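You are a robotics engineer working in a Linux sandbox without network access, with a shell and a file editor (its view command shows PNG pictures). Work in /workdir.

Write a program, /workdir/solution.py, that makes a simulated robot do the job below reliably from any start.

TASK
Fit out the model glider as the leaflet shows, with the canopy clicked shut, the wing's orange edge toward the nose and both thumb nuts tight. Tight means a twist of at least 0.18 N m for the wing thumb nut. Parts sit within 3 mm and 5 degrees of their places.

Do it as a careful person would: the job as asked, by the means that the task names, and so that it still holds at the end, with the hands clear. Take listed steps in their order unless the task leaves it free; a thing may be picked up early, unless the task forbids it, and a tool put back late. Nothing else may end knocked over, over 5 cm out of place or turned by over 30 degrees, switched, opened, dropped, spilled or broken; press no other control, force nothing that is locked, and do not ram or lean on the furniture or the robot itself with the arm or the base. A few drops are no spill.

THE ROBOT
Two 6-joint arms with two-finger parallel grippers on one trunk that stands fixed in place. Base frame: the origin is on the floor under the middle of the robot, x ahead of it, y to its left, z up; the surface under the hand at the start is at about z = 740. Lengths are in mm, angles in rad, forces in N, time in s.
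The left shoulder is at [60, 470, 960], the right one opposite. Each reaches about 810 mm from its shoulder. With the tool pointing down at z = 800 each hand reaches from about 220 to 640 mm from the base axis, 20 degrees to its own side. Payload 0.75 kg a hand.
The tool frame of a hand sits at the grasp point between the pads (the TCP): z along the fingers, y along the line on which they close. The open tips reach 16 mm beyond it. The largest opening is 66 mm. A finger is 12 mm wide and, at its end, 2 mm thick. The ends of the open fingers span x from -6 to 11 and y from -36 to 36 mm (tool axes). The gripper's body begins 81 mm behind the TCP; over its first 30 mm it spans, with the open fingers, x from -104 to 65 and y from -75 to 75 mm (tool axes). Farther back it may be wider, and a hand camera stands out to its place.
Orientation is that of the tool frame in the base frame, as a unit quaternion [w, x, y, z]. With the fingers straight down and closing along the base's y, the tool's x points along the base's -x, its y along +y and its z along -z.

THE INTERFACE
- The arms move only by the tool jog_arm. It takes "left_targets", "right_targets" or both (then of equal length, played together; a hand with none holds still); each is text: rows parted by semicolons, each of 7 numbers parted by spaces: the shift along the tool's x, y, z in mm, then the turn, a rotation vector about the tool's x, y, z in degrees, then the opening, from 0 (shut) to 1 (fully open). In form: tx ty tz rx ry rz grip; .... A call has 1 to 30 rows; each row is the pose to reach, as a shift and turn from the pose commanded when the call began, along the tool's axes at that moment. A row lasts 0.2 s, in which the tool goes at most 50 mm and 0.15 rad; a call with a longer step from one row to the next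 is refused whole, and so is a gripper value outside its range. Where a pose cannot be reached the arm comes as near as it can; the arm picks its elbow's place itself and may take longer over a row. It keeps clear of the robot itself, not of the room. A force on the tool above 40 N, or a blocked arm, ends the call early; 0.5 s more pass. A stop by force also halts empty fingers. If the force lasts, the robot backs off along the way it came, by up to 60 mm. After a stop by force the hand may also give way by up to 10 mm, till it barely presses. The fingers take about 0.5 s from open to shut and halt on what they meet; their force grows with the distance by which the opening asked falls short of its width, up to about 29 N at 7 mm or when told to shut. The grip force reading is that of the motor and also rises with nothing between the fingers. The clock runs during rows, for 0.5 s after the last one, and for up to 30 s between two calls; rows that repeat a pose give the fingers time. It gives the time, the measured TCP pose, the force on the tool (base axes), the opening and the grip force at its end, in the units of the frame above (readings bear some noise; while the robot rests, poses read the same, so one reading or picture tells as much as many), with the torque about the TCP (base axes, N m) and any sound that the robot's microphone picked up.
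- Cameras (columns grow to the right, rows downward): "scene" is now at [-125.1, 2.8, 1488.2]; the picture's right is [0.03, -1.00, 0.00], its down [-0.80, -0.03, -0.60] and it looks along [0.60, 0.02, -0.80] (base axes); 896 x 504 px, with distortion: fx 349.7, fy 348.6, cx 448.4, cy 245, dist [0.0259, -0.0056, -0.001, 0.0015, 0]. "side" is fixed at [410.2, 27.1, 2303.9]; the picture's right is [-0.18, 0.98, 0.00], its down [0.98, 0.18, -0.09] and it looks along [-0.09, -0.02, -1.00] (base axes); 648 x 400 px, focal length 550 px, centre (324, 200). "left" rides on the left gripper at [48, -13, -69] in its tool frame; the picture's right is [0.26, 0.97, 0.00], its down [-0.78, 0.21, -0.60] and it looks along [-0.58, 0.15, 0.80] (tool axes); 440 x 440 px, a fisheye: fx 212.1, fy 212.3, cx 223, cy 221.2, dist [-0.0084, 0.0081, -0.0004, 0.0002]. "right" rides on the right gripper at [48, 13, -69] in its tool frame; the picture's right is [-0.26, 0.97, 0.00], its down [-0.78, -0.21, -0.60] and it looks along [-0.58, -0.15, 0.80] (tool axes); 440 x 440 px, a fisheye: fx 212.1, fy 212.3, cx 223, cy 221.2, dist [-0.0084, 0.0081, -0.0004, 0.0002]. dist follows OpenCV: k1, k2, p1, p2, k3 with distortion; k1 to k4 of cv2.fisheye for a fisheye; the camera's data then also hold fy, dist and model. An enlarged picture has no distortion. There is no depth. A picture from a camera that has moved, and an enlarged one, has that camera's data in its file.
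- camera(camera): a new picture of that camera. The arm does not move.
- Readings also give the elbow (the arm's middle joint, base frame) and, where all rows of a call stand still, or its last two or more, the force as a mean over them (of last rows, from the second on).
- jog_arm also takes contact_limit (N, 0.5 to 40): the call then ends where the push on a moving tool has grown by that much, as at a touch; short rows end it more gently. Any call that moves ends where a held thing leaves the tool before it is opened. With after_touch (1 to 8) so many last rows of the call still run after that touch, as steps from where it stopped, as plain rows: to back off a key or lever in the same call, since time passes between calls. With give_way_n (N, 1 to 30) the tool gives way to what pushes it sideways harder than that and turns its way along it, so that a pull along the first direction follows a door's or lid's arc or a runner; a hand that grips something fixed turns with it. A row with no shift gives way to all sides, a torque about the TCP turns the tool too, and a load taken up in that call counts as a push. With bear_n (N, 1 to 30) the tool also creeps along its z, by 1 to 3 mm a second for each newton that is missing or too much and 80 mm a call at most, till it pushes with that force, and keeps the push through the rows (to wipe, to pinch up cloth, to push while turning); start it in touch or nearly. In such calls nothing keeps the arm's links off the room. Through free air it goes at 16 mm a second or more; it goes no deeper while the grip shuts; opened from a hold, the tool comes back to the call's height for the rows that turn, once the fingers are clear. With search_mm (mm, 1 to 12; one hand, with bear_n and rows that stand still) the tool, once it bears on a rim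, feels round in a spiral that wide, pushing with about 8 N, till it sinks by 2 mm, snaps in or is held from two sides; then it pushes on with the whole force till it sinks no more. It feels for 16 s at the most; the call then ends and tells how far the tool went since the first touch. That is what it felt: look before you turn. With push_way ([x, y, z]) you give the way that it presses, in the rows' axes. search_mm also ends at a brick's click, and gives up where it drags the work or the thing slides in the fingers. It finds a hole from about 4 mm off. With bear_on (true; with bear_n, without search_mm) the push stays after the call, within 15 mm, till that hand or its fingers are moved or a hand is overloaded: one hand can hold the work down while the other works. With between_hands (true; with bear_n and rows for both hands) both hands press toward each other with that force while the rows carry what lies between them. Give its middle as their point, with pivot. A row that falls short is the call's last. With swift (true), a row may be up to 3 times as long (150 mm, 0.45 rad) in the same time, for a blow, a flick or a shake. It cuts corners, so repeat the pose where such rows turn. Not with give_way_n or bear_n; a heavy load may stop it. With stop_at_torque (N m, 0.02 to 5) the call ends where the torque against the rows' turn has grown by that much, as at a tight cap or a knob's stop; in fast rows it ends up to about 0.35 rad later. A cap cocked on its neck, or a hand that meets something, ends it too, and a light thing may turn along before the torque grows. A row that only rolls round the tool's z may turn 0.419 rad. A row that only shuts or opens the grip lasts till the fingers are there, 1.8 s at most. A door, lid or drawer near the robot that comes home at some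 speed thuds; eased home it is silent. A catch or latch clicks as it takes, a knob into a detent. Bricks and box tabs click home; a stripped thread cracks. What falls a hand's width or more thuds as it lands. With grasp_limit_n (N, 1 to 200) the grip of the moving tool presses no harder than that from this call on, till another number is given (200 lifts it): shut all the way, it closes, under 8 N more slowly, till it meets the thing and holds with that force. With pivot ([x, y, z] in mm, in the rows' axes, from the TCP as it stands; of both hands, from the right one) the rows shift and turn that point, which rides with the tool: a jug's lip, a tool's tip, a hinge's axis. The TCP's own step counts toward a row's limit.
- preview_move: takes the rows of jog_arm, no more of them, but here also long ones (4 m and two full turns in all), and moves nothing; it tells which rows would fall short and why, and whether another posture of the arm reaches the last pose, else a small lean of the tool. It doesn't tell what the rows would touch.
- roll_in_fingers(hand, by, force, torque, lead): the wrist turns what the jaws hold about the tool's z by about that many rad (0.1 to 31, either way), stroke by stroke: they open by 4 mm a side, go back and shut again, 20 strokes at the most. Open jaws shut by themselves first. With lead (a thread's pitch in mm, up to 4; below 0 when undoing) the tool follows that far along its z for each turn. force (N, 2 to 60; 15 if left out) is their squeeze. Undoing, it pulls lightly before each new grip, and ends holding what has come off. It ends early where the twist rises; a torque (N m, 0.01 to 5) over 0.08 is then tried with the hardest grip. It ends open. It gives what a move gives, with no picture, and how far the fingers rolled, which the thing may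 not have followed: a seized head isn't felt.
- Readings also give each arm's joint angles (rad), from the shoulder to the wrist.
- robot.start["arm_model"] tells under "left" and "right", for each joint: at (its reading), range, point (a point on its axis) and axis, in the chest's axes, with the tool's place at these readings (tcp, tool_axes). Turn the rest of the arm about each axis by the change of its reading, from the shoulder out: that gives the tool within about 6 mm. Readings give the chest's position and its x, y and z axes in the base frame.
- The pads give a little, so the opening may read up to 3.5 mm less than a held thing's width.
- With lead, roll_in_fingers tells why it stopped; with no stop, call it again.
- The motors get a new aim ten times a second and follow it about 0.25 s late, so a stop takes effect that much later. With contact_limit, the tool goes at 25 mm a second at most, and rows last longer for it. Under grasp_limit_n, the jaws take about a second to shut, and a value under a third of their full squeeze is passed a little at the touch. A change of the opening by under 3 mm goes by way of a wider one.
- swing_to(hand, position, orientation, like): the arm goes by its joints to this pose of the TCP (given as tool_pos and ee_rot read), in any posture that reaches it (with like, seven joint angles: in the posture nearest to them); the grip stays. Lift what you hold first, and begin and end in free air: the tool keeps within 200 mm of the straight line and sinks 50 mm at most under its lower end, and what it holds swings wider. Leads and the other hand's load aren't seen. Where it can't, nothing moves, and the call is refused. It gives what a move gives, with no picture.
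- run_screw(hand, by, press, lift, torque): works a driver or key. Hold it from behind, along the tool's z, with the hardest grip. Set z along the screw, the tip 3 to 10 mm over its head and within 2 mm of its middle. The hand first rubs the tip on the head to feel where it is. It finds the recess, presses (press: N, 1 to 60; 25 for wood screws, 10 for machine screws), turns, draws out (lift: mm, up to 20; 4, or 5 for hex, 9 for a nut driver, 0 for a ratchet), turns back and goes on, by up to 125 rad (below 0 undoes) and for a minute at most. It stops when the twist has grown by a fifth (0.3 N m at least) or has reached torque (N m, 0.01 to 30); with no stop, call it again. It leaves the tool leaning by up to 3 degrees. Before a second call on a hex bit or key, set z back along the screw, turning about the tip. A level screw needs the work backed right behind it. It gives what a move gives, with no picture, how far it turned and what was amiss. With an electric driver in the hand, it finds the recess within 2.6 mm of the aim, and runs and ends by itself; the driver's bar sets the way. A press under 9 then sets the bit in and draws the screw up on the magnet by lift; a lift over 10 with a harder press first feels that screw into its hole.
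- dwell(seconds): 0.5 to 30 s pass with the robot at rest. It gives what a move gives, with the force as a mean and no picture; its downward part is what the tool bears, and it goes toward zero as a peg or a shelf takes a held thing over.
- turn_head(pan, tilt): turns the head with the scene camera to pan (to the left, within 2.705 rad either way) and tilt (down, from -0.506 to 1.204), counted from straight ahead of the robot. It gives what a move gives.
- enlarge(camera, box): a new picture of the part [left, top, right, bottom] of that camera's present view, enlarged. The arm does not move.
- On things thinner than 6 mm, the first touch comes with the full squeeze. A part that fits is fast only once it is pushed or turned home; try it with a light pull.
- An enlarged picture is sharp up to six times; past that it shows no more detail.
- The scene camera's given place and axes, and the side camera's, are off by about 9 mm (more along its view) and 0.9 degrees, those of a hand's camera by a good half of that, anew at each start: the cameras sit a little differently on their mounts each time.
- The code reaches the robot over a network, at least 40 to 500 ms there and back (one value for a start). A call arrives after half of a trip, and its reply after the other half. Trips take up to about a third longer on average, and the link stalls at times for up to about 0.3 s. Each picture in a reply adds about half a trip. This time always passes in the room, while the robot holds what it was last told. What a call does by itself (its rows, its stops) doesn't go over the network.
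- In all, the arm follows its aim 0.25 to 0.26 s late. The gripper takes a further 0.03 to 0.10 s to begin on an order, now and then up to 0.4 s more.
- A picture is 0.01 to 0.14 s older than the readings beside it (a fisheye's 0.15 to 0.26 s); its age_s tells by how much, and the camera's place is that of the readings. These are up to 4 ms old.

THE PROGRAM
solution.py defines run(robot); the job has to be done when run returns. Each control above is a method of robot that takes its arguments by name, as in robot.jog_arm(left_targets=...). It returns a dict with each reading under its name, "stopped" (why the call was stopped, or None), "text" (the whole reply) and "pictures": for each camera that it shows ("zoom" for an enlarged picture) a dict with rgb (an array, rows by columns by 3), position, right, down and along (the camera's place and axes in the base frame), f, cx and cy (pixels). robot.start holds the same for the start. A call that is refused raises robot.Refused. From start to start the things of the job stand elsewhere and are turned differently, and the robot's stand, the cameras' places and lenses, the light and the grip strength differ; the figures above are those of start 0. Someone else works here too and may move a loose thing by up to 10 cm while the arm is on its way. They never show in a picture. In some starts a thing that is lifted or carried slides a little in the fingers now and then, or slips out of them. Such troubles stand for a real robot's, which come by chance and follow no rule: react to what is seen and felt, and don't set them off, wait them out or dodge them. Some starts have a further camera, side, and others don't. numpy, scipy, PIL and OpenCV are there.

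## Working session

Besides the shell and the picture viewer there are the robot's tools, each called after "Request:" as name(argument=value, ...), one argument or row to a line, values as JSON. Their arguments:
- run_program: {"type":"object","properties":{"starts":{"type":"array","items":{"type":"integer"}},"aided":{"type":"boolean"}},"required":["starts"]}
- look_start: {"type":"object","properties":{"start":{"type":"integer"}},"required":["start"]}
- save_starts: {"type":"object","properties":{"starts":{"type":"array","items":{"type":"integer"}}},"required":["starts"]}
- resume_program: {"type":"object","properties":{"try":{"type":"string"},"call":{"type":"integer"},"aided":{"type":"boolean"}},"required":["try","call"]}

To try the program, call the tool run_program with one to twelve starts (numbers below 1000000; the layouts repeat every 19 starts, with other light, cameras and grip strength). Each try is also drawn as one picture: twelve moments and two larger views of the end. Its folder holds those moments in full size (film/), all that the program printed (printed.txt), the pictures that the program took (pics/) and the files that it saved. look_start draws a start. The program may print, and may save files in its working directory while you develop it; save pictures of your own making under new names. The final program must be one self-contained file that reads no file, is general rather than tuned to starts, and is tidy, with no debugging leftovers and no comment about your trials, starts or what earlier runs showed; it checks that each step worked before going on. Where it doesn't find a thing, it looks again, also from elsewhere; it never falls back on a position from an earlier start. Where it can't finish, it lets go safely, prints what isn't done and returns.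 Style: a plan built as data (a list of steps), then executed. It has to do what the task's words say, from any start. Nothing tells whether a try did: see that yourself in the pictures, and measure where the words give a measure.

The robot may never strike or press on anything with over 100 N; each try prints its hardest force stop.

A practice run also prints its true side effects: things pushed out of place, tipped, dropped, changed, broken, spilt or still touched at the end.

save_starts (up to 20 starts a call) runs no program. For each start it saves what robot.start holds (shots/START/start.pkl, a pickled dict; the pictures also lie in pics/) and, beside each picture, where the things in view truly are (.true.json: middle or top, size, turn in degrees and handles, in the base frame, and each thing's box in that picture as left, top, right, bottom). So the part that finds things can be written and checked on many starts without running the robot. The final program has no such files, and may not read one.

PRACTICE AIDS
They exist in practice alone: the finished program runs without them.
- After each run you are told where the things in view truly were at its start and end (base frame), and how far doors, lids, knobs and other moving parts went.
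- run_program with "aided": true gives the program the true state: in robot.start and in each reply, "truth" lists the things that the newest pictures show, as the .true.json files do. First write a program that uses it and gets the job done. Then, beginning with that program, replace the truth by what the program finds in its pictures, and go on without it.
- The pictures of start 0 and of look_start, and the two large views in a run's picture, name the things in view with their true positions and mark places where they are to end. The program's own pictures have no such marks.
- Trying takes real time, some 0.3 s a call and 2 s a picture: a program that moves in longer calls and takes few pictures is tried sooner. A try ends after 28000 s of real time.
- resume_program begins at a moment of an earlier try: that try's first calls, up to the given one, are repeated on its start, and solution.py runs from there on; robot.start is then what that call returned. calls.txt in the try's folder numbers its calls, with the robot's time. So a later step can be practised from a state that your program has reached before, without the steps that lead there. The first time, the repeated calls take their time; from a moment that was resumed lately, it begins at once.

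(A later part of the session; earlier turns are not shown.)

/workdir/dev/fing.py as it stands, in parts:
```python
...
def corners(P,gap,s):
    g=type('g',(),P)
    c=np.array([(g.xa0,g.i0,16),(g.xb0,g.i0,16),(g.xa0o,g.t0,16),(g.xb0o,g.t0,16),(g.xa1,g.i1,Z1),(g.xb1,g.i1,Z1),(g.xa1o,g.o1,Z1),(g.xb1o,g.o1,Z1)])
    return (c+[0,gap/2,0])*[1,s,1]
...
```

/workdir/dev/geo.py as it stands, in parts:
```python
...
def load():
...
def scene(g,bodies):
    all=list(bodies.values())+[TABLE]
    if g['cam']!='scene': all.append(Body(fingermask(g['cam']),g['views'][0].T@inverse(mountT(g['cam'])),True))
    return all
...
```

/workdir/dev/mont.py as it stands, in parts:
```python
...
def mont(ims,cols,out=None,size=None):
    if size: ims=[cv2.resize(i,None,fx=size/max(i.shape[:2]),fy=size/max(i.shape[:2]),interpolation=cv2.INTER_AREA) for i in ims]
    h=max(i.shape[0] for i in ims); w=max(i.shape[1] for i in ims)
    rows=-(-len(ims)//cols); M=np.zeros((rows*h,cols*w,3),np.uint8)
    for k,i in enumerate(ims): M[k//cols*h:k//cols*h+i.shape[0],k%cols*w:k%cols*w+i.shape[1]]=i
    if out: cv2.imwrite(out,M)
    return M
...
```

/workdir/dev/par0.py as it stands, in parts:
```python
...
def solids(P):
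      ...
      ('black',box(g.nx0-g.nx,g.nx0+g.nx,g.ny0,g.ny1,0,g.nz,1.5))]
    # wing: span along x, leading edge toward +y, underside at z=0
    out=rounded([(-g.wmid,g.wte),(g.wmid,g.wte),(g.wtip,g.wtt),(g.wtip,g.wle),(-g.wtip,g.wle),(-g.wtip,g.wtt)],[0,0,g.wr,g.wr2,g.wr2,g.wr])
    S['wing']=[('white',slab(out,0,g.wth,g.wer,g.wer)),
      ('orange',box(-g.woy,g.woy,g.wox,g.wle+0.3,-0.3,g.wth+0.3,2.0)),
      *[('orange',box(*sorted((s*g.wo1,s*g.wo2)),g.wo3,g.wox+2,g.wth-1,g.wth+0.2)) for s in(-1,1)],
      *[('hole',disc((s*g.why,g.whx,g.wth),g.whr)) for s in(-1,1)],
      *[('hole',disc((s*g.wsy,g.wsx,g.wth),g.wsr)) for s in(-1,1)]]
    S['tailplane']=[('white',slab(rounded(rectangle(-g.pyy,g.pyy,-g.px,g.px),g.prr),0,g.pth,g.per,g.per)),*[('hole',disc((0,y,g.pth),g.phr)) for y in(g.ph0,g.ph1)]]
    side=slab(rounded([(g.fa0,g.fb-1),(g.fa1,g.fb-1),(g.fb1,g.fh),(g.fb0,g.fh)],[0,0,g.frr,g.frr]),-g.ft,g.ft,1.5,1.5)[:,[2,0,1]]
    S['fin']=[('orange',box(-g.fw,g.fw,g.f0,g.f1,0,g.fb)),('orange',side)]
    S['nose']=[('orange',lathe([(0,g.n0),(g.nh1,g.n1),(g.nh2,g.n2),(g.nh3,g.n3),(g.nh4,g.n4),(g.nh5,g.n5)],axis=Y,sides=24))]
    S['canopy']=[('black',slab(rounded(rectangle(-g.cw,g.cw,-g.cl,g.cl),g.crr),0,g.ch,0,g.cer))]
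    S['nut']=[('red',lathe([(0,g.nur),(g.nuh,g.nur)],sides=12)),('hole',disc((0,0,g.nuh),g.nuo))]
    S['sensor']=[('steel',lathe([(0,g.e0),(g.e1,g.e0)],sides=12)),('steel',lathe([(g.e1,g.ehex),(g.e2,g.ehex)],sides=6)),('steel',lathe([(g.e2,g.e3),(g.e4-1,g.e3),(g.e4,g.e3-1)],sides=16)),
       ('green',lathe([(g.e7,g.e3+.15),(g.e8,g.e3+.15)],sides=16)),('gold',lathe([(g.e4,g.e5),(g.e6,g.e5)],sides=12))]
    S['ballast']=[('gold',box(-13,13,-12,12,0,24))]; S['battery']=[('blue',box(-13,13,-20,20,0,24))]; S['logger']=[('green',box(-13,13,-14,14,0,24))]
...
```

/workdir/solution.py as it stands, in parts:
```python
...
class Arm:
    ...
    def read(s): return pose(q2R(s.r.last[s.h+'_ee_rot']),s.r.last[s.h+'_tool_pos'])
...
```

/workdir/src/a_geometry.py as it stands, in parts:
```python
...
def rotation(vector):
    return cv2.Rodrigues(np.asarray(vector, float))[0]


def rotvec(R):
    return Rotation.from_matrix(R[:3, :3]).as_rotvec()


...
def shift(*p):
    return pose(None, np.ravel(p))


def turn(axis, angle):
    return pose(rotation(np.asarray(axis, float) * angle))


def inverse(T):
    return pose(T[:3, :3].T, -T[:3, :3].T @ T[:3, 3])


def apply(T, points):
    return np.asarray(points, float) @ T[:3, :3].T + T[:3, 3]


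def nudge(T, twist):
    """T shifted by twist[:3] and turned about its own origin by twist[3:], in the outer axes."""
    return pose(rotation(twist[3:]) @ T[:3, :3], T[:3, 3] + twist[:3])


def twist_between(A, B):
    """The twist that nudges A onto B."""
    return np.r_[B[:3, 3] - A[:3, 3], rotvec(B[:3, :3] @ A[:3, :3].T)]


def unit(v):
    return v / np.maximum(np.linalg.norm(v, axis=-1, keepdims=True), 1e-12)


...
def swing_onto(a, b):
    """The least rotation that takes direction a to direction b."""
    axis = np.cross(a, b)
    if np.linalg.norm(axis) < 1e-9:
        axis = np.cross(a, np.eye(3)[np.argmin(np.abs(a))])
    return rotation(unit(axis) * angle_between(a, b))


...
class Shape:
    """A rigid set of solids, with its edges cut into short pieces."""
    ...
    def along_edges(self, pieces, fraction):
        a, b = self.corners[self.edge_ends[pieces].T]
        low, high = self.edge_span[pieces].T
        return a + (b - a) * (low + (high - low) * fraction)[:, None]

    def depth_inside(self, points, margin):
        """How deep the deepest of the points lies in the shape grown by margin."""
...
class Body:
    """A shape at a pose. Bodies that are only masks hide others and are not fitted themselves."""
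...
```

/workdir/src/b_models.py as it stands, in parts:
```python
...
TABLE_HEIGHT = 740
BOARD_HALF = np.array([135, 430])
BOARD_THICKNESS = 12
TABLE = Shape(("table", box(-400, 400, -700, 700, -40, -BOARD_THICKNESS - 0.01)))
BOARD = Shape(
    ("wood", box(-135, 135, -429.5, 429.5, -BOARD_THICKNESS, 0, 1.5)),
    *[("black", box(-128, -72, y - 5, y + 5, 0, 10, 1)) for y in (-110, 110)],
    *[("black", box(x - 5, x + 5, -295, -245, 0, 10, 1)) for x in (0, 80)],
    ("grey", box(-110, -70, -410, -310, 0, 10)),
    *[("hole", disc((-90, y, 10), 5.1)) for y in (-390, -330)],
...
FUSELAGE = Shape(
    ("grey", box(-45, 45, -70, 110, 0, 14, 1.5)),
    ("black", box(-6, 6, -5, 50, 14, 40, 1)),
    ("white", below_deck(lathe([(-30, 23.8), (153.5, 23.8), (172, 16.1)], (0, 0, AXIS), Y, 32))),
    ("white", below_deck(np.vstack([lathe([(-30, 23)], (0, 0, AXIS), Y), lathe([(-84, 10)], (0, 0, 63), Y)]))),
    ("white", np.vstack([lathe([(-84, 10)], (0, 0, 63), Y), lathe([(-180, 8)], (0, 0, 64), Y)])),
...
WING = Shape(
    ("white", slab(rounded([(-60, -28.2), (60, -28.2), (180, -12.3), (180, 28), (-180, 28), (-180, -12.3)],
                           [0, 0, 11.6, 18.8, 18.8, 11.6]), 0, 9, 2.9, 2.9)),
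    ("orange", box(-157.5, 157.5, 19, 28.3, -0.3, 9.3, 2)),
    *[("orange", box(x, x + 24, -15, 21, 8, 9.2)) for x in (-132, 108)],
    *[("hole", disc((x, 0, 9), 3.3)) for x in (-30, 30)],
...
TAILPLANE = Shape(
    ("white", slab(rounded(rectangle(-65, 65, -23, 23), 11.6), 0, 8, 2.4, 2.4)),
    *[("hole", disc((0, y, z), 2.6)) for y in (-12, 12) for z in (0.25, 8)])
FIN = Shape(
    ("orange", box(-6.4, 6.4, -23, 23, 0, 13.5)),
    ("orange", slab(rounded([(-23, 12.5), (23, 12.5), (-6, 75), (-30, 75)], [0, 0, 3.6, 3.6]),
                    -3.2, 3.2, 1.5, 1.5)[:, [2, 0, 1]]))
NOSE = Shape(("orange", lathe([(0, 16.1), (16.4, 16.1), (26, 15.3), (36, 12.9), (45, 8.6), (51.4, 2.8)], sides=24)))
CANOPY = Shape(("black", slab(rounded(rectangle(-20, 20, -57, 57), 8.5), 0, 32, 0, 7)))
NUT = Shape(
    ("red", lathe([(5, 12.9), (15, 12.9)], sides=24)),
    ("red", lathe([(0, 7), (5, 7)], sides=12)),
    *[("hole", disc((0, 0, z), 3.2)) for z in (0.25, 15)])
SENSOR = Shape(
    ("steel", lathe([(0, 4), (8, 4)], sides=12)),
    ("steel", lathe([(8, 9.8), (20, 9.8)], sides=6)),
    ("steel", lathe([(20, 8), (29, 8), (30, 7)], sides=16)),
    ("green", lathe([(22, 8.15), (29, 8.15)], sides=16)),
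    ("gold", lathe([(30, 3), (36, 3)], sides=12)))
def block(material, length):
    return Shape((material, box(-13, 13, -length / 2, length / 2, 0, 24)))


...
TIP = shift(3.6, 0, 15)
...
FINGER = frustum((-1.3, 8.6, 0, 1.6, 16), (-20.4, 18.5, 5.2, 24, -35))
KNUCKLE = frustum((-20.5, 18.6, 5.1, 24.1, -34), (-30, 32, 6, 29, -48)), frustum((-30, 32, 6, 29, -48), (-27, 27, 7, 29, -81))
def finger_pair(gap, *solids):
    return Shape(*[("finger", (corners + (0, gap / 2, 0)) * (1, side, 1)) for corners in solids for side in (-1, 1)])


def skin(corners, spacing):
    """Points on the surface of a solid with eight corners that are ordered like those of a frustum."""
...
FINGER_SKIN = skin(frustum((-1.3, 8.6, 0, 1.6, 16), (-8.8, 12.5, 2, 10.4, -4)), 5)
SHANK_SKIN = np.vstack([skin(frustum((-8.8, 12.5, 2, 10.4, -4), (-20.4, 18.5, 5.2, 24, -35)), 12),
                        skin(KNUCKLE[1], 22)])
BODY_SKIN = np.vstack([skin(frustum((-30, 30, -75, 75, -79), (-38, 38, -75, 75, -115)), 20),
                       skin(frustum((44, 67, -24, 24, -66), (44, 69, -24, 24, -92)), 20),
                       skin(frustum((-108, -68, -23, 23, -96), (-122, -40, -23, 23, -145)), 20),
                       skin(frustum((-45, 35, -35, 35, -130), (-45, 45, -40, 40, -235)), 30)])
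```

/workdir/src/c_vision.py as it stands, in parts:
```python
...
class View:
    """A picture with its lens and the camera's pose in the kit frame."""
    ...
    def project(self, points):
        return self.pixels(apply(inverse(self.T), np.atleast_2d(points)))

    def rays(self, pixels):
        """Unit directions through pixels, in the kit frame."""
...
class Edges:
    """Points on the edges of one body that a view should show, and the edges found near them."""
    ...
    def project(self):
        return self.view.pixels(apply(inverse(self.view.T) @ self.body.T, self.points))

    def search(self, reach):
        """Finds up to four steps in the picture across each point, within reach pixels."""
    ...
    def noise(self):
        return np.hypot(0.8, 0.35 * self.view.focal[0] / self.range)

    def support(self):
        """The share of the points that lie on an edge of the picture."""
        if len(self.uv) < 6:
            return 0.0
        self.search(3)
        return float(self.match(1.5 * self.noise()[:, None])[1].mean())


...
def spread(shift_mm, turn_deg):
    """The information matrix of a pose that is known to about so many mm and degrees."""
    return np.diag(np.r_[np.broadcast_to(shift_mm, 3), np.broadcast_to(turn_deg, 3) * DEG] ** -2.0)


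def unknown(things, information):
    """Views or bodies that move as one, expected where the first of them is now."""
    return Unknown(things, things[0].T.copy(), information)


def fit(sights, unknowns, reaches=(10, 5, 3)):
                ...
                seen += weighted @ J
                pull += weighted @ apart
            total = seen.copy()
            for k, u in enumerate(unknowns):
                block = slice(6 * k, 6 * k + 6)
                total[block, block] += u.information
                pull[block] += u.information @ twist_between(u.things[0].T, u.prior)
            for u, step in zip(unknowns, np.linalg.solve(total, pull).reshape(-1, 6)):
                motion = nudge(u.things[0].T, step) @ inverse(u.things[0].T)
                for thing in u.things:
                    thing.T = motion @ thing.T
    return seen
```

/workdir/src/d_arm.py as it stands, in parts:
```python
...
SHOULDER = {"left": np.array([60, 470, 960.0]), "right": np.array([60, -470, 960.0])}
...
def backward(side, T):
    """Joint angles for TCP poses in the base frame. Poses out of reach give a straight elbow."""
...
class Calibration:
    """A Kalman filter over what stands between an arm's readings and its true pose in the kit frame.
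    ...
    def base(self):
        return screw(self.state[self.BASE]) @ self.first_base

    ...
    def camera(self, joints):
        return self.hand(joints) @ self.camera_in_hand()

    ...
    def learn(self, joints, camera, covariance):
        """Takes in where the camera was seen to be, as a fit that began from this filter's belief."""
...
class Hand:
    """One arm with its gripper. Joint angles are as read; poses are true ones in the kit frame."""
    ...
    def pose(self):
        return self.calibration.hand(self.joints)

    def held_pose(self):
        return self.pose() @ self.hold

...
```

```bash
cd /workdir; sed -i 's/^SAG = .*/SAG = np.array([0, 15, 8, 0, 0, 0]) \/ 1000/; s/^STICTION = .*/STICTION = np.array([5.7, 9, 8.5, 5, 3, 7]) \/ 1000/' src/d_arm.py
cat > src/e_parts.py <<'E'
# ---------------------------------------------------------------- parts and the ways to hold them

def spins(count):
    return np.array([turn(Z, 2 * np.pi * k / count) for k in range(count)])


def half_turns(centre):
    return np.array([np.eye(4)] + [shift(centre) @ turn(axis, np.pi) @ shift(-np.array(centre)) for axis in (X, Y, Z)])


Grasp = namedtuple("Grasp", "hand width cost")


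def fan(point, across, width, cost=0.0, short=0.0):
    """Grasps that close along one line of a part, with the fingers coming from every side."""
    first = np.cross(across, Z if abs(across[2]) < 0.5 else X)
    ways = [rotation(across * angle) @ first for angle in np.arange(0, 360, 7.5) * DEG]
    return [Grasp(pose(np.c_[np.cross(y, z), y, z], np.array(point) - short * z), width, cost)
            for z in ways for y in (across, -across)]


class Kind:
    """A kind of part: its looks, its symmetries, the sides it can rest on and the ways to grasp it.

    The rests are directions in the part that may point up, each with the cost of setting it down so.
    """

    def __init__(self, shape, paint, symmetries, rests, grasps):
        self.shape, self.paint, self.symmetries, self.rests = shape, paint, symmetries, rests
        self.round = len(symmetries) > 12
        self.centre = (shape.corners.min(0) + shape.corners.max(0)) / 2
        self.skin = shape.along_edges(np.arange(len(shape.edge_solid)), 0.0)
        self.skin = self.skin[np.unique((self.skin / 5).round(), axis=0, return_index=True)[1]]
        kept, seen = [], set()
        for grasp in grasps:
            if key(grasp.hand) not in seen and shape.depth_inside(apply(grasp.hand, BODY_SKIN), 5) <= 0:
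                kept.append(grasp)
                seen.update(key(T) for T in symmetries @ grasp.hand)
        self.grasps = kept

    def resting(self, up, yaw, x, y, floor):
        """The pose in which the part rests on a floor with its middle over a point."""
        T = turn(Z, yaw) @ pose(swing_onto(up, Z)) @ shift(-self.centre)
        return shift(x, y, floor - apply(T, self.shape.corners)[:, 2].min()) @ T

    def nearest(self, T, to):
        """Of the poses that look like T, the one that is turned least from another pose."""
        if self.round:
            return pose(swing_onto(to[:3, 2], T[:3, 2]) @ to[:3, :3], T[:3, 3])
        alike = T @ self.symmetries
        return alike[np.einsum("nij,ij->n", alike[:, :3, :3], to[:3, :3]).argmax()]


def key(T):
    return tuple((T[:3].ravel() + 1e-4).round(2))


def block_kind(paint, length):
    centre = (0, 0, 12)
    grasps = [g for across, width in ((X, 26), (Y, length), (Z, 24)) for g in fan(centre, across, width, short=2)]
    return Kind(block(paint, length), paint, half_turns(centre), [(Z, 0), (X, 0), (Y, 0)], grasps)


ONE = np.eye(4)[None]
KINDS = {
    "ballast": block_kind("gold", 24),
    "battery": block_kind("blue", 40),
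    "logger": block_kind("green", 28),
    "canopy": Kind(CANOPY, "black", spins(2), [(Z, 0), (X, 1), (-Z, 1)],
                   fan((0, 0, 15), X, 40) + fan((0, 18, 15), X, 40, 0.3) + fan((0, 0, 16), Z, 32, 0.5)),
    "nose": Kind(NOSE, "orange", spins(24), [(Z, 0), (X, 3)], fan((0, 0, 13), X, 32, short=-2)),
    "tailplane": Kind(TAILPLANE, "white", half_turns((0, 0, 4)), [(Z, 0)],
                      fan((0, 0, 4), Y, 46, short=-1.5) + fan((20, 0, 4), Y, 46, 0.4, short=-1.5)),
    "fin": Kind(FIN, "orange", ONE, [(Z, 1), (X, 0), (-X, 0)],
                fan((0, 0, 6), X, 13) + fan((0, -8, 40), X, 6.5, 1.5) + fan((0, 0, 7), Y, 46, 1)),
    "wing": Kind(WING, "orange", ONE, [(Z, 0), (-Z, 9)],
                 [g for x in (0, -20, 20) for g in fan((x, 0, 4.5), Y, 56, abs(x) / 50, short=-1.5)]),
    "nut": Kind(NUT, "red", spins(24), [(Z, 0), (-Z, 0), (X, 1.5)], fan((0, 0, 9.5), X, 25.5, short=-1.5)),
    "sensor": Kind(SENSOR, "green", spins(6), [(Z, 1.5), (Y, 0)], fan((0, 0, 14), Y, 17) + fan((0, 0, 14), X, 19.5, 0.6)),
}


class Part(Body):
    """One part of the kit. Its pose is None as long as it hasn't been found."""

    def __init__(self, name, T=None):
        self.name, self.kind = name, KINDS[name]
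        super().__init__(self.kind.shape, T)
        self.views = []
        self.seat = None

    def middle(self):
        return apply(self.T, self.kind.centre)


# A seat is a part's pose on the fuselage. The part slides home against the way out, over the depth.
Seat = namedtuple("Seat", "name T way_out depth")


# ---------------------------------------------------------------- clearance

class Relief:
    """The height of everything that a hand must stay above, as maps over the kit frame."""
    CELL = 2.0
    CORNER = np.array([-560, -800])
    SIZE = np.array([500, 800])
    GROWTH = (1, 4, 8)

    def __init__(self, bodies, base):
        x, y = np.meshgrid(*[c + self.CELL * (np.arange(n) + 0.5) for c, n in zip(self.CORNER, self.SIZE)], indexing="ij")
        height = np.full(x.shape, -BOARD_THICKNESS, np.float32)
        # The leaflet and other people's things stand behind the board.
        behind = x - BOARD_HALF[0] - 85
        height[behind > 0] = np.minimum(60 + 1.5 * behind[behind > 0], 270)
        ahead, left = np.moveaxis(apply(inverse(base), np.stack([x, y, 0 * x], -1))[..., :2], -1, 0)
        from_shoulder = np.hypot(ahead - SHOULDER["left"][0], np.abs(left) - SHOULDER["left"][1])
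        for region, top in ((ahead < 172, 835), (from_shoulder < 105, 850), (from_shoulder < 80, 1010)):
            height[region] = top + base[2, 3]
        for body in bodies:
            for solid in body.shape.solids:
                self.raise_by(height, x, y, solid, body.T)
        self.exact = height
        self.maps = [cv2.dilate(height, cv2.getStructuringElement(cv2.MORPH_ELLIPSE, (2 * n + 1,) * 2)) for n in self.GROWTH]

    def cells(self, points):
        cells = np.clip(((points[..., :2] - self.CORNER) / self.CELL).astype(int), 0, self.SIZE - 1)
        return cells[..., 0], cells[..., 1]

    def raise_by(self, height, x, y, solid, T):
        rows, columns = self.cells(apply(T, solid.corners))
        patch = slice(rows.min(), rows.max() + 1), slice(columns.min(), columns.max() + 1)
        planes = solid.planes @ inverse(T)
        rise = np.where(np.abs(planes[:, 2]) < 1e-4, 1e-4, planes[:, 2])
        level = -(x[patch][..., None] * planes[:, 0] + y[patch][..., None] * planes[:, 1] + planes[:, 3]) / rise
        top, bottom = level[..., rise > 0].min(-1), level[..., rise < 0].max(-1)
        height[patch] = np.where(top >= bottom, np.maximum(height[patch], top), height[patch])

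    def above(self, poses, points, growth):
        """For each pose, how high the lowest of the points is over the relief."""
        moved = points.astype(np.float32) @ np.swapaxes(poses[:, :3, :3], 1, 2).astype(np.float32) + poses[:, None, :3, 3].astype(np.float32)
        return (moved[..., 2] - self.maps[growth][self.cells(moved)]).min(1)

    def clearance(self, poses, gap):
        """Room under a hand whose fingers move between the given openings, beyond what it needs."""
        def both(points):
            return np.vstack([(points + (0, g / 2, 0)) * (1, side, 1) for g in np.ravel(gap) for side in (-1, 1)])
        return np.minimum.reduce([self.above(poses, both(FINGER_SKIN), 0),
                                  self.above(poses, both(SHANK_SKIN), 1) - 1,
                                  self.above(poses, BODY_SKIN, 2) - 4])
E
cat > src/f_world.py <<'E'
# ---------------------------------------------------------------- keeping track of the work

def sharpen(information, floor):
    """The covariance that goes with an information matrix, no smaller than the models allow."""
    return np.linalg.inv(information) + np.linalg.inv(floor)


def best_shift(edges, reach):
    """The shift in the picture, within reach pixels, that lays the most edge points on edges."""
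    view = edges[0].view
    uv, across, contrast = (np.vstack([getattr(e, name) for e in edges]) for name in ("uv", "across", "contrast"))
    some = np.linspace(0, len(uv) - 1, min(len(uv), 150)).astype(int)
    step = max(1.0, reach / 15)
    shifts = np.mgrid[-reach:reach + 0.1:step, -reach:reach + 0.1:step].reshape(2, -1).T
    places = uv[some] + shifts[:, None]
    slope = view.read(view.signal, places + step * across[some]) - view.read(view.signal, places - step * across[some])
    size = np.linalg.norm(slope, axis=2)
    known = np.linalg.norm(contrast[some], axis=1) > 45
    merit = np.where(known, np.clip(np.einsum("snc,nc->sn", slope, unit(contrast[some])), 0, None), 0.7 * size)
    score = (merit / (merit + 15)).mean(1)
    return shifts[score.argmax()], score.max()


def slide_in_view(view, point, pixels):
    """The shift across the line of sight that moves a point by so many pixels."""
    eye = view.T[:3, 3]
    return eye + view.rays(view.project(point) + pixels)[0] * np.linalg.norm(point - eye) - point


class World:
    """Where the board, the fuselage, the parts and the hands are believed to be."""
    FUSELAGE_FLOOR = spread((0.25, 0.25, 0.03), (0.03, 0.03, 0.15))

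    def __init__(self, robot):
        self.robot = robot
        self.hands = {side: Hand(robot, side) for side in ("left", "right")}
        self.table, self.board = Body(TABLE, np.eye(4)), Body(BOARD, np.eye(4))
        self.fuselage = Body(FUSELAGE, shift(10, 0, 0))
        self.fuselage_doubt = np.linalg.inv(spread((8, 8, 0.05), (0.05, 0.05, 3)))
        self.parts = []
        self.base = None

    def held(self):
        return [hand.holding for hand in self.hands.values() if hand.holding]

    def glider(self):
        return [self.fuselage] + [part for part in self.parts if part.seat]

    def standing(self, *but):
        """All bodies at rest whose places are known."""
        away = self.held() + list(but)
        return [self.board, self.fuselage] + [p for p in self.parts if p.T is not None and p not in away]

    def relief(self, *but):
        return Relief(self.standing(*but), self.hands["left"].calibration.base())

    def disturb(self, shift_mm=2.0, turn_deg=1.5):
        """Notes that the glider has been touched and may have slid."""
        self.fuselage_doubt = self.fuselage_doubt + np.linalg.inv(spread((shift_mm, shift_mm, 1e-3), (1e-3, 1e-3, turn_deg)))

    def scenery(self, view):
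        """The bodies in a view; the fingers in it only hide things."""
        return [self.table] + self.standing() + view.masks

    def fit_view(self, view, doubt, reaches, landmarks=()):
        """Fits the camera and the glider to a picture. Returns the covariance of the camera's pose."""
        glider = self.glider()
        unknowns = [unknown([view] + view.masks, np.linalg.inv(doubt)), unknown(glider, np.linalg.inv(self.fuselage_doubt))]
        counted = [self.board] + glider + list(landmarks)
        bodies = self.scenery(view)
        if reaches[0] > 15:
            self.aim_view(view, counted, bodies, reaches[0] + 10)
        seen = fit([(view, counted, bodies)], unknowns, reaches) / 4
        seen[:6, :6] += unknowns[0].information
        seen[6:, 6:] += unknowns[1].information
        covariance = np.linalg.inv(seen)
        self.fuselage_doubt = np.diag(np.maximum(np.diag(covariance[6:, 6:]), 1 / np.diag(self.FUSELAGE_FLOOR)))
        return covariance[:6, :6]

    @staticmethod
    def aim_view(view, counted, bodies, reach):
        """Turns a camera whose pose is only roughly known till the landmarks about match the picture."""
        first, riders = view.T, [(mask, inverse(view.T) @ mask.T) for mask in view.masks]
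        edges = [Edges(view, body, bodies, 100) for body in counted]
        points = np.vstack([apply(e.body.T, e.points) for e in edges])
        uv, across, contrast = (np.vstack([getattr(e, name) for e in edges]) for name in ("uv", "across", "contrast"))
        if len(points) < 20:
            return
        span = reach / view.focal[0]
        turns = np.mgrid[-span:span:15j, -span:span:15j, -span / 2:span / 2:7j].reshape(3, -1).T
        local = apply(inverse(first), points) @ Rotation.from_rotvec(turns).as_matrix()
        places = view.pixels(local.reshape(-1, 3)).reshape(len(turns), -1, 2)
        soft = cv2.GaussianBlur(view.signal, (0, 0), reach / 14)
        slope = view.read(soft, places + reach / 10 * across) - view.read(soft, places - reach / 10 * across)
        merit = np.einsum("snc,nc->sn", slope, unit(contrast))
        view.T = first @ pose(rotation(turns[(merit / (np.abs(merit) + 20)).mean(1).argmax()]))
        for mask, relative in riders:
            mask.T = view.T @ relative

    def find_board(self, picture):
        """Finds the board in a picture of the scene camera and sets up the kit frame."""
        view, top, cell = View(picture), TABLE_HEIGHT + BOARD_THICKNESS, 5
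        colour = view.rgb.astype(np.float32) + 12
        yellow = np.clip((colour[..., 1] - colour[..., 2]) / colour.sum(2), 0, 0.15)
        grid = np.mgrid[-450:451:cell, -800:801:cell].transpose(1, 2, 0)
        pattern = np.pad(np.ones(2 * BOARD_HALF // cell, np.float32), 6)
        found = []
        for yaw in np.arange(-45, 46, 2.5) * DEG:
            frame = shift(450, 0, top) @ turn(Z, yaw)
            pixels = view.project(apply(frame, np.c_[grid.reshape(-1, 2), np.zeros(grid.size // 2)]))
            match = cv2.matchTemplate(view.read(yellow, pixels.reshape(grid.shape)), pattern, cv2.TM_CCOEFF_NORMED)
            corner = np.unravel_index(match.argmax(), match.shape)
            found.append((match.max(), frame @ shift(*(grid[corner] + (np.array(pattern.shape) - 1) * cell / 2), 0)))
        view.T = inverse(max(found, key=lambda f: f[0])[1]) @ view.given
        view.masks = []
        fit([(view, [self.board, self.fuselage], self.scenery(view))], [unknown([view], spread((25, 25, 10), (1, 1, 2)))], (10, 6, 4, 3))
        if Edges(view, self.board, self.scenery(view)).support() < 0.3:
            return None
        # The board lies level on the table, whatever the error of the camera's mount.
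        seen = view.given @ inverse(view.T)
        eye = view.given[:3, 3]
        place = eye + (seen[:3, 3] - eye) * (top - eye[2]) / (seen[2, 3] - eye[2])
        self.base = inverse(pose(turn(Z, rotvec(seen)[2]), place))
        for side, hand in self.hands.items():
            hand.given_mount = inverse(Hand(self.robot, side).read_pose) @ View(self.robot.start["pictures"][side]).given
            hand.calibration = Calibration(side, self.base, inverse(TIP) @ hand.given_mount)
        return view

    def find_fingers(self, hand, views):
        """Finds where the camera truly sits on a hand, from the outline of the open fingers."""
        fingers = Body(finger_pair(hand.gap, FINGER), np.eye(4))
        bodies = [fingers, Body(finger_pair(hand.gap, *KNUCKLE), np.eye(4), mask=True), Body(BACKDROP, np.eye(4))]
        given = inverse(TIP) @ hand.given_mount
        results = []
        for depth in (-8, 0, 8):
            for view in views:
                view.T = given @ shift(0, 0, depth)
            pixels = best_shift([Edges(views[0], fingers, bodies)], 30)[0]
            for view in views:
                view.T = shift(-slide_in_view(view, np.zeros(3), pixels)) @ view.T
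            fit([(view, [fingers], bodies) for view in views], [Unknown(views, given, spread(6, 0.5))], (10, 6, 3, 3))
            results.append((np.mean([Edges(view, fingers, bodies).support() for view in views]), views[0].T))
        support, hand.calibration.mount = max(results, key=lambda r: r[0])
        return support

    def snap(self, hand):
        """Takes a picture with a hand's camera."""
        view = View(self.robot.camera(camera=hand.side)["pictures"][hand.side])
        hand.read_pose = view.given @ inverse(hand.given_mount)
        hand.joints = backward(hand.side, hand.read_pose)
        return view

    def look(self, hand, view=None):
        """Learns from a picture where the hand, the glider and the part in the fingers are."""
        view = view or self.snap(hand)
        calibration = hand.calibration
        view.T = calibration.camera(hand.joints)
        view.masks = [Body(finger_pair(hand.gap, FINGER, *KNUCKLE), hand.pose(), mask=True)]
        if hand.holding:
            self.fit_hold(hand, view)
            view.masks.append(Body(hand.holding.shape, hand.held_pose(), mask=True))
        doubt = calibration.doubt(hand.joints)
        blur = 3 * view.focal[0] * np.sqrt(np.trace(doubt[:3, :3]) / max(view.T[2, 3] - 40, 90) ** 2 + np.trace(doubt[3:, 3:])) / 1.7
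        covariance = self.fit_view(view, doubt, (min(blur, 24), 14, 8, 5, 3) if blur > 15 else (max(blur, 7), 5, 3))
        calibration.learn(hand.joints, view.T, covariance)
        if hand.holding:
            hand.holding.T = hand.held_pose()
        return view

    def fit_hold(self, hand, view):
        """Measures how the held part sits between the fingers, whose closing line it can't leave."""
        part, T = hand.holding, hand.pose()
        grip = Body(None, T)
        part.T = T @ hand.hold
        axes = np.kron(np.eye(2), T[:3, :3])
        information = axes @ spread((3, 0.6, 3), (2.5, 5, 1.5)) @ axes.T
        bodies = [self.table] + self.standing() + view.masks + [part]
        fit([(view, [part], bodies)], [unknown([grip, part], information)], (12, 8, 5, 3))
        hand.hold = inverse(T) @ part.T
        hand.hold_support = Edges(view, part, bodies).support()

    def floor_under(self, x, y):
        return 0.0 if (np.abs([x, y]) < BOARD_HALF).all() else -BOARD_THICKNESS

    def refine(self, part, view, reaches=(12, 8, 5, 3)):
        """Fits a resting part to a new picture and to the last ones. Returns how well it matches."""
        part.views = part.views[-1:] + [view]
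        pivot = Body(None, shift(part.middle()))
        fit([(v, [part], self.scenery(v)) for v in part.views], [unknown([pivot, part], spread((6, 6, 1), (2, 2, 10)))], reaches)
        return Edges(view, part, self.scenery(view)).support()
E
cat >> src/b_models.py <<'E'
BACKDROP = Shape(("table", box(-900, 900, -900, 900, 150, 160)))
E
cat > dev/build.py <<'E'
import glob,sys
text='\n\n'.join(open(f).read().rstrip('\n')+'\n' for f in sorted(glob.glob('/workdir/src/*.py')))
for f in sys.argv[1:]: text+='\n\n'+open(f).read()
open('/workdir/solution.py','w').write(text)
E
cat > dev/lib.py <<'E'
import pickle,sys,glob,time,json,os
for f in sorted(glob.glob('/workdir/src/*.py')): exec(compile(open(f).read(),f,'exec'))
sys.path.insert(0,'/workdir/dev'); from mont import mont
np.set_printoptions(precision=2,suppress=True,linewidth=200)
exec(open('/workdir/dev/draw.py').read())
class Fake:
    def __init__(s,start): s.start=start
def truth(K): return json.load(open(glob.glob(f'/workdir/shots/{K}/pics/*scene.true.json')[0]))['things']
E
cat > dev/draw.py <<'E'
def draw(view,counted,bodies,scale=1,most=700):
    im=cv2.resize(view.rgb[...,::-1],None,fx=scale,fy=scale,interpolation=cv2.INTER_CUBIC)
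    for b in counted:
        e=Edges(view,b,bodies,most)
        if not len(e.uv): continue
        e.search(3); a,t=e.match(1.5*e.noise()[:,None])
        for u,tt in zip(e.uv,t):
            x,y=((u+.5)*scale).astype(int); im[y:y+1+(scale>1),x:x+1+(scale>1)]=(0,255,0) if tt>.3 else (255,0,255)
    return im
def tw(A,B):
    d=twist_between(A,B); return np.r_[d[:3],d[3:]/DEG].round(2)
E
cat > dev/t2.py <<'E'
t00=__import__('time').time()
exec(open('/workdir/dev/lib.py').read())
print('load',time.time()-t00,{k:len(v.grasps) for k,v in KINDS.items()},len(FINGER_SKIN),len(SHANK_SKIN),len(BODY_SKIN))
ims=[]
for K in range(19):
    s=pickle.load(open(f'shots/{K}/start.pkl','rb')); w=World(Fake(s)); t=time.time()
    v=w.find_board(s['pictures']['scene']); B=[x for x in truth(K) if 'board' in x['name']][0]['centre']
    if v is None: print(K,'none'); continue
    o=[K,(inverse(w.base)[:2,3]-B[:2]).round(),(rotvec(w.base)[2]/DEG).round(1),round(Edges(v,w.board,w.scenery(v)).support(),2)]
    for h in w.hands.values():
        vv=View(s['pictures'][h.side]); m0=h.calibration.mount; sp=w.find_fingers(h,[vv]); o+=['|',round(sp,2),tw(m0,h.calibration.mount)[:3].round()]
        T0=h.calibration.camera(h.joints); w.look(h,vv); o+=[tw(T0,vv.T).round(),round(Edges(vv,w.board,w.scenery(vv)).support(),2)]
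        ims.append(draw(vv,[w.board,w.fuselage],w.scenery(vv)))
    print(*o,tw(shift(10,0,0),w.fuselage.T)[[0,1,5]].round(1),'%.1fs'%(time.time()-t))
mont(ims[:12],4,'w/m.png',360)
E
python3 dev/t2.py
```

```text
load 0.6545968055725098 {'ballast': 72, 'battery': 72, 'logger': 72, 'canopy': 192, 'nose': 48, 'tailplane': 71, 'fin': 288, 'wing': 144, 'nut': 48, 'sensor': 96} 92 88 310
numpy/linalg/_linalg.py:2431: RuntimeWarning: overflow encountered in det
  r = _umath_linalg.det(a, signature=signature)
/workdir/src/c_vision.py:238: RuntimeWarning: overflow encountered in matmul
  thing.T = motion @ thing.T
/workdir/src/a_geometry.py:65: RuntimeWarning: invalid value encountered in matmul
  return np.r_[B[:3, 3] - A[:3, 3], rotvec(B[:3, :3] @ A[:3, :3].T)]
numpy/linalg/_linalg.py:2431: RuntimeWarning: invalid value encountered in det
  r = _umath_linalg.det(a, signature=signature)
Traceback (most recent call last):
  File "/workdir/dev/t2.py", line 12, in <module>
    T0=h.calibration.camera(h.joints); w.look(h,vv); o+=[tw(T0,vv.T).round(),round(Edges(vv,w.board,w.scenery(vv)).support(),2)]
                                       ~~~~~~^^^^^^
  File "/workdir/src/f_world.py", line 164, in look
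    covariance = self.fit_view(view, doubt, (min(blur, 24), 14, 8, 5, 3) if blur > 15 else (max(blur, 7), 5, 3))
  File "/workdir/src/f_world.py", line 73, in fit_view
    seen = fit([(view, counted, bodies)], unknowns, reaches) / 4
           ~~~^^^^^^^^^^^^^^^^^^^^^^^^^^^^^^^^^^^^^^^^^^^^^^
  File "/workdir/src/c_vision.py", line 234, in fit
    pull[block] += u.information @ twist_between(u.things[0].T, u.prior)
                                   ~~~~~~~~~~~~~^^^^^^^^^^^^^^^^^^^^^^^^
  File "/workdir/src/a_geometry.py", line 65, in twist_between
    return np.r_[B[:3, 3] - A[:3, 3], rotvec(B[:3, :3] @ A[:3, :3].T)]
                                      ~~~~~~^^^^^^^^^^^^^^^^^^^^^^^^^
  File "/workdir/src/a_geometry.py", line 31, in rotvec
    return Rotation.from_matrix(R[:3, :3]).as_rotvec()
           ~~~~~~~~~~~~~~~~~~~~^^^^^^^^^^^
  File "scipy/spatial/transform/_rotation.pyx", line 1159, in scipy.spatial.transform._rotation.Rotation.from_matrix
numpy.linalg.LinAlgError: SVD did not converge
```

```bash
cd /workdir; python3 - <<'E'
s=open('src/c_vision.py').read()
s=s.replace("""                motion = nudge(u.things[0].T, step) @ inverse(u.things[0].T)
""","""                pivot = shift(u.things[0].T[:3, 3])
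                motion = nudge(pivot, step) @ inverse(pivot)
""")
open('src/c_vision.py','w').write(s)
E
python3 dev/t2.py
```

```text
load 0.6098551750183105 {'ballast': 72, 'battery': 72, 'logger': 72, 'canopy': 192, 'nose': 48, 'tailplane': 71, 'fin': 288, 'wing': 144, 'nut': 48, 'sensor': 96} 92 88 310
0 [ -3. -19.] 0.3 0.59 | 0.71 [ 1. -1. -2.] [-10. -15.   3.  -3.   1.   3.] 0.41 | 0.65 [-6. -0.  9.] [ -7. -23.   3.   2.   1.   4.] 0.65 [-1.1  0.2 -0.1] 0.8s
1 [-1. -9.] 0.4 0.59 | 0.72 [-1.  3. -3.] [ 4. -5.  7. -2.  2.  3.] 0.51 | 0.73 [ 0.  4. -7.] [-8. -6.  1.  4. -0. -1.] 0.49 [-0.6 -0.5  0.3] 0.8s
2 [ -2. -12.] 0.3 0.41 | 0.72 [-1.  1. -1.] [ -6. -17.  -4.   2.  -2.   1.] 0.68 | 0.65 [-1. -0. 10.] [ -4. -13.   0.   0.  -1.   2.] 0.69 [-0.4  0.6 -0. ] 0.8s
3 [  3. -16.] 0.7 0.54 | 0.69 [-0. -5. -6.] [-7. -7. -3. -0. -2. -5.] 0.41 | 0.62 [-6.  1.  9.] [-6. -9.  0.  2. -2. -3.] 0.57 [-1.5  0.3 -0. ] 0.9s
4 [ 29. -17.] 0.8 0.63 | 0.69 [-3. -1. -7.] [ 23. -18.   4.  -2.  -0.   4.] 0.47 | 0.68 [ 5. -2. -1.] [ 20. -11.  -3.   0.  -1.  -2.] 0.5 [-2.9 -0.7 -0.2] 0.9s
5 [-23.  -8.] -0.0 0.58 | 0.65 [ 3. -0. -3.] [-39.  -6.  -2.  -3.  -2.  -2.] 0.36 | 0.67 [-3. -1.  4.] [-25. -17.   2.   2.   3.   0.] 0.47 [-1.9 -0.7 -0.1] 0.8s
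6 [ -1. -24.] 1.1 0.6 | 0.71 [-4.  1.  9.] [ -1. -18.   1.  -0.   1.  -3.] 0.67 | 0.66 [ 1. -8.  7.] [ -5. -21.   2.   0.   0.  -4.] 0.7 [-0.8  0.6  0.2] 0.8s
7 [ 13. -15.] 0.3 0.61 | 0.7 [ 7. -0. -3.] [ 11. -17.   1.   0.  -1.   1.] 0.55 | 0.69 [-5. -2.  3.] [  9. -10.  -2.  -1.  -2.  -1.] 0.63 [-0.8 -0.   0.2] 0.8s
8 [6. 2.] -0.6 0.6 | 0.71 [  4.  -0. -12.] [ 2.  0.  7. -3.  2. -0.] 0.56 | 0.68 [ 9.  1. -9.] [ 3. -0. -0.  1.  0.  1.] 0.57 [-1.3 -0.4  0.3] 0.8s
9 [-9. 22.] -0.9 0.58 | 0.71 [-4. -3.  4.] [-18.  19.   6.  -4.   1.   1.] 0.59 | 0.68 [7. 2. 1.] [-9. 25. -5. -2. -4. -1.] 0.44 [-1.2 -0.3  0.4] 0.8s
10 [3. 1.] -0.8 0.6 | 0.71 [ 3.  2. -0.] [-0. -6. -2. -0. -2.  2.] 0.56 | 0.7 [  1.   3. -13.] [ 6. -5.  7.  1.  2.  0.] 0.63 [-0.5  0.4  0.2] 0.9s
11 [4. 4.] -0.0 0.61 | 0.71 [  9.  -2. -13.] [-0.  1.  1. -0. -1. -0.] 0.58 | 0.66 [ 4. -3. -7.] [ 1.  4. -2. -2. -2.  4.] 0.59 [-1.  -0.1  0.1] 0.8s
12 [12. -3.] 0.0 0.44 | 0.68 [ 0. -6.  9.] [18.  0.  4.  1.  3.  2.] 0.75 | 0.63 [5. 4. 3.] [11. -6.  2.  1.  1.  2.] 0.58 [ 0.2 -0.1 -0.1] 0.8s
13 [-7. -2.] -0.3 0.63 | 0.71 [ -0.   1. -10.] [-17. -14.   1.  -2.  -2.   1.] 0.59 | 0.6 [3. 3. 2.] [-9. -0. -2. -3. -2.  2.] 0.69 [-0.9  0.6  0.2] 0.8s
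14 [-3. -9.] -0.0 0.55 | 0.68 [-2. -2. -1.] [-3. -5. -1.  1. -2. -3.] 0.43 | 0.65 [-7. -1.  8.] [-7. -7. -0.  0. -2.  1.] 0.48 [-0.6  0.8 -0.1] 0.8s
15 [ 0. 13.] -0.2 0.6 | 0.71 [-3.  3.  5.] [-5. 14. -1.  0. -2. -5.] 0.64 | 0.66 [-4.  2.  3.] [-6. 19. -0.  2. -3.  1.] 0.63 [-0.6  0.2  0.1] 0.8s
16 [-7. -6.] 0.8 0.6 | 0.77 [ 8. -4. -5.] [-10.  -6.  -2.   2.  -2.  -3.] 0.57 | 0.68 [ 5. -2. -5.] [-12.  -0.   2.   1.  -0.  -3.] 0.57 [-0.9  1.3  0.2] 0.8s
17 [12. 17.] -0.5 0.61 | 0.69 [  7.  -6. -11.] [ 8. 18. -0.  1. -1. -3.] 0.58 | 0.64 [-3. -0.  6.] [ 9. 17.  1.  1. -1.  3.] 0.64 [-0.6 -0.1  0.2] 0.8s
18 [-15.   2.] -0.8 0.43 | 0.75 [-2. -2.  3.] [-14.   3.   4.  -1.   2.   2.] 0.68 | 0.62 [-1. -1. -2.] [-13.   1.  -0.   1.  -1.   1.] 0.71 [-0.4  0.6  0. ] 0.8s
```

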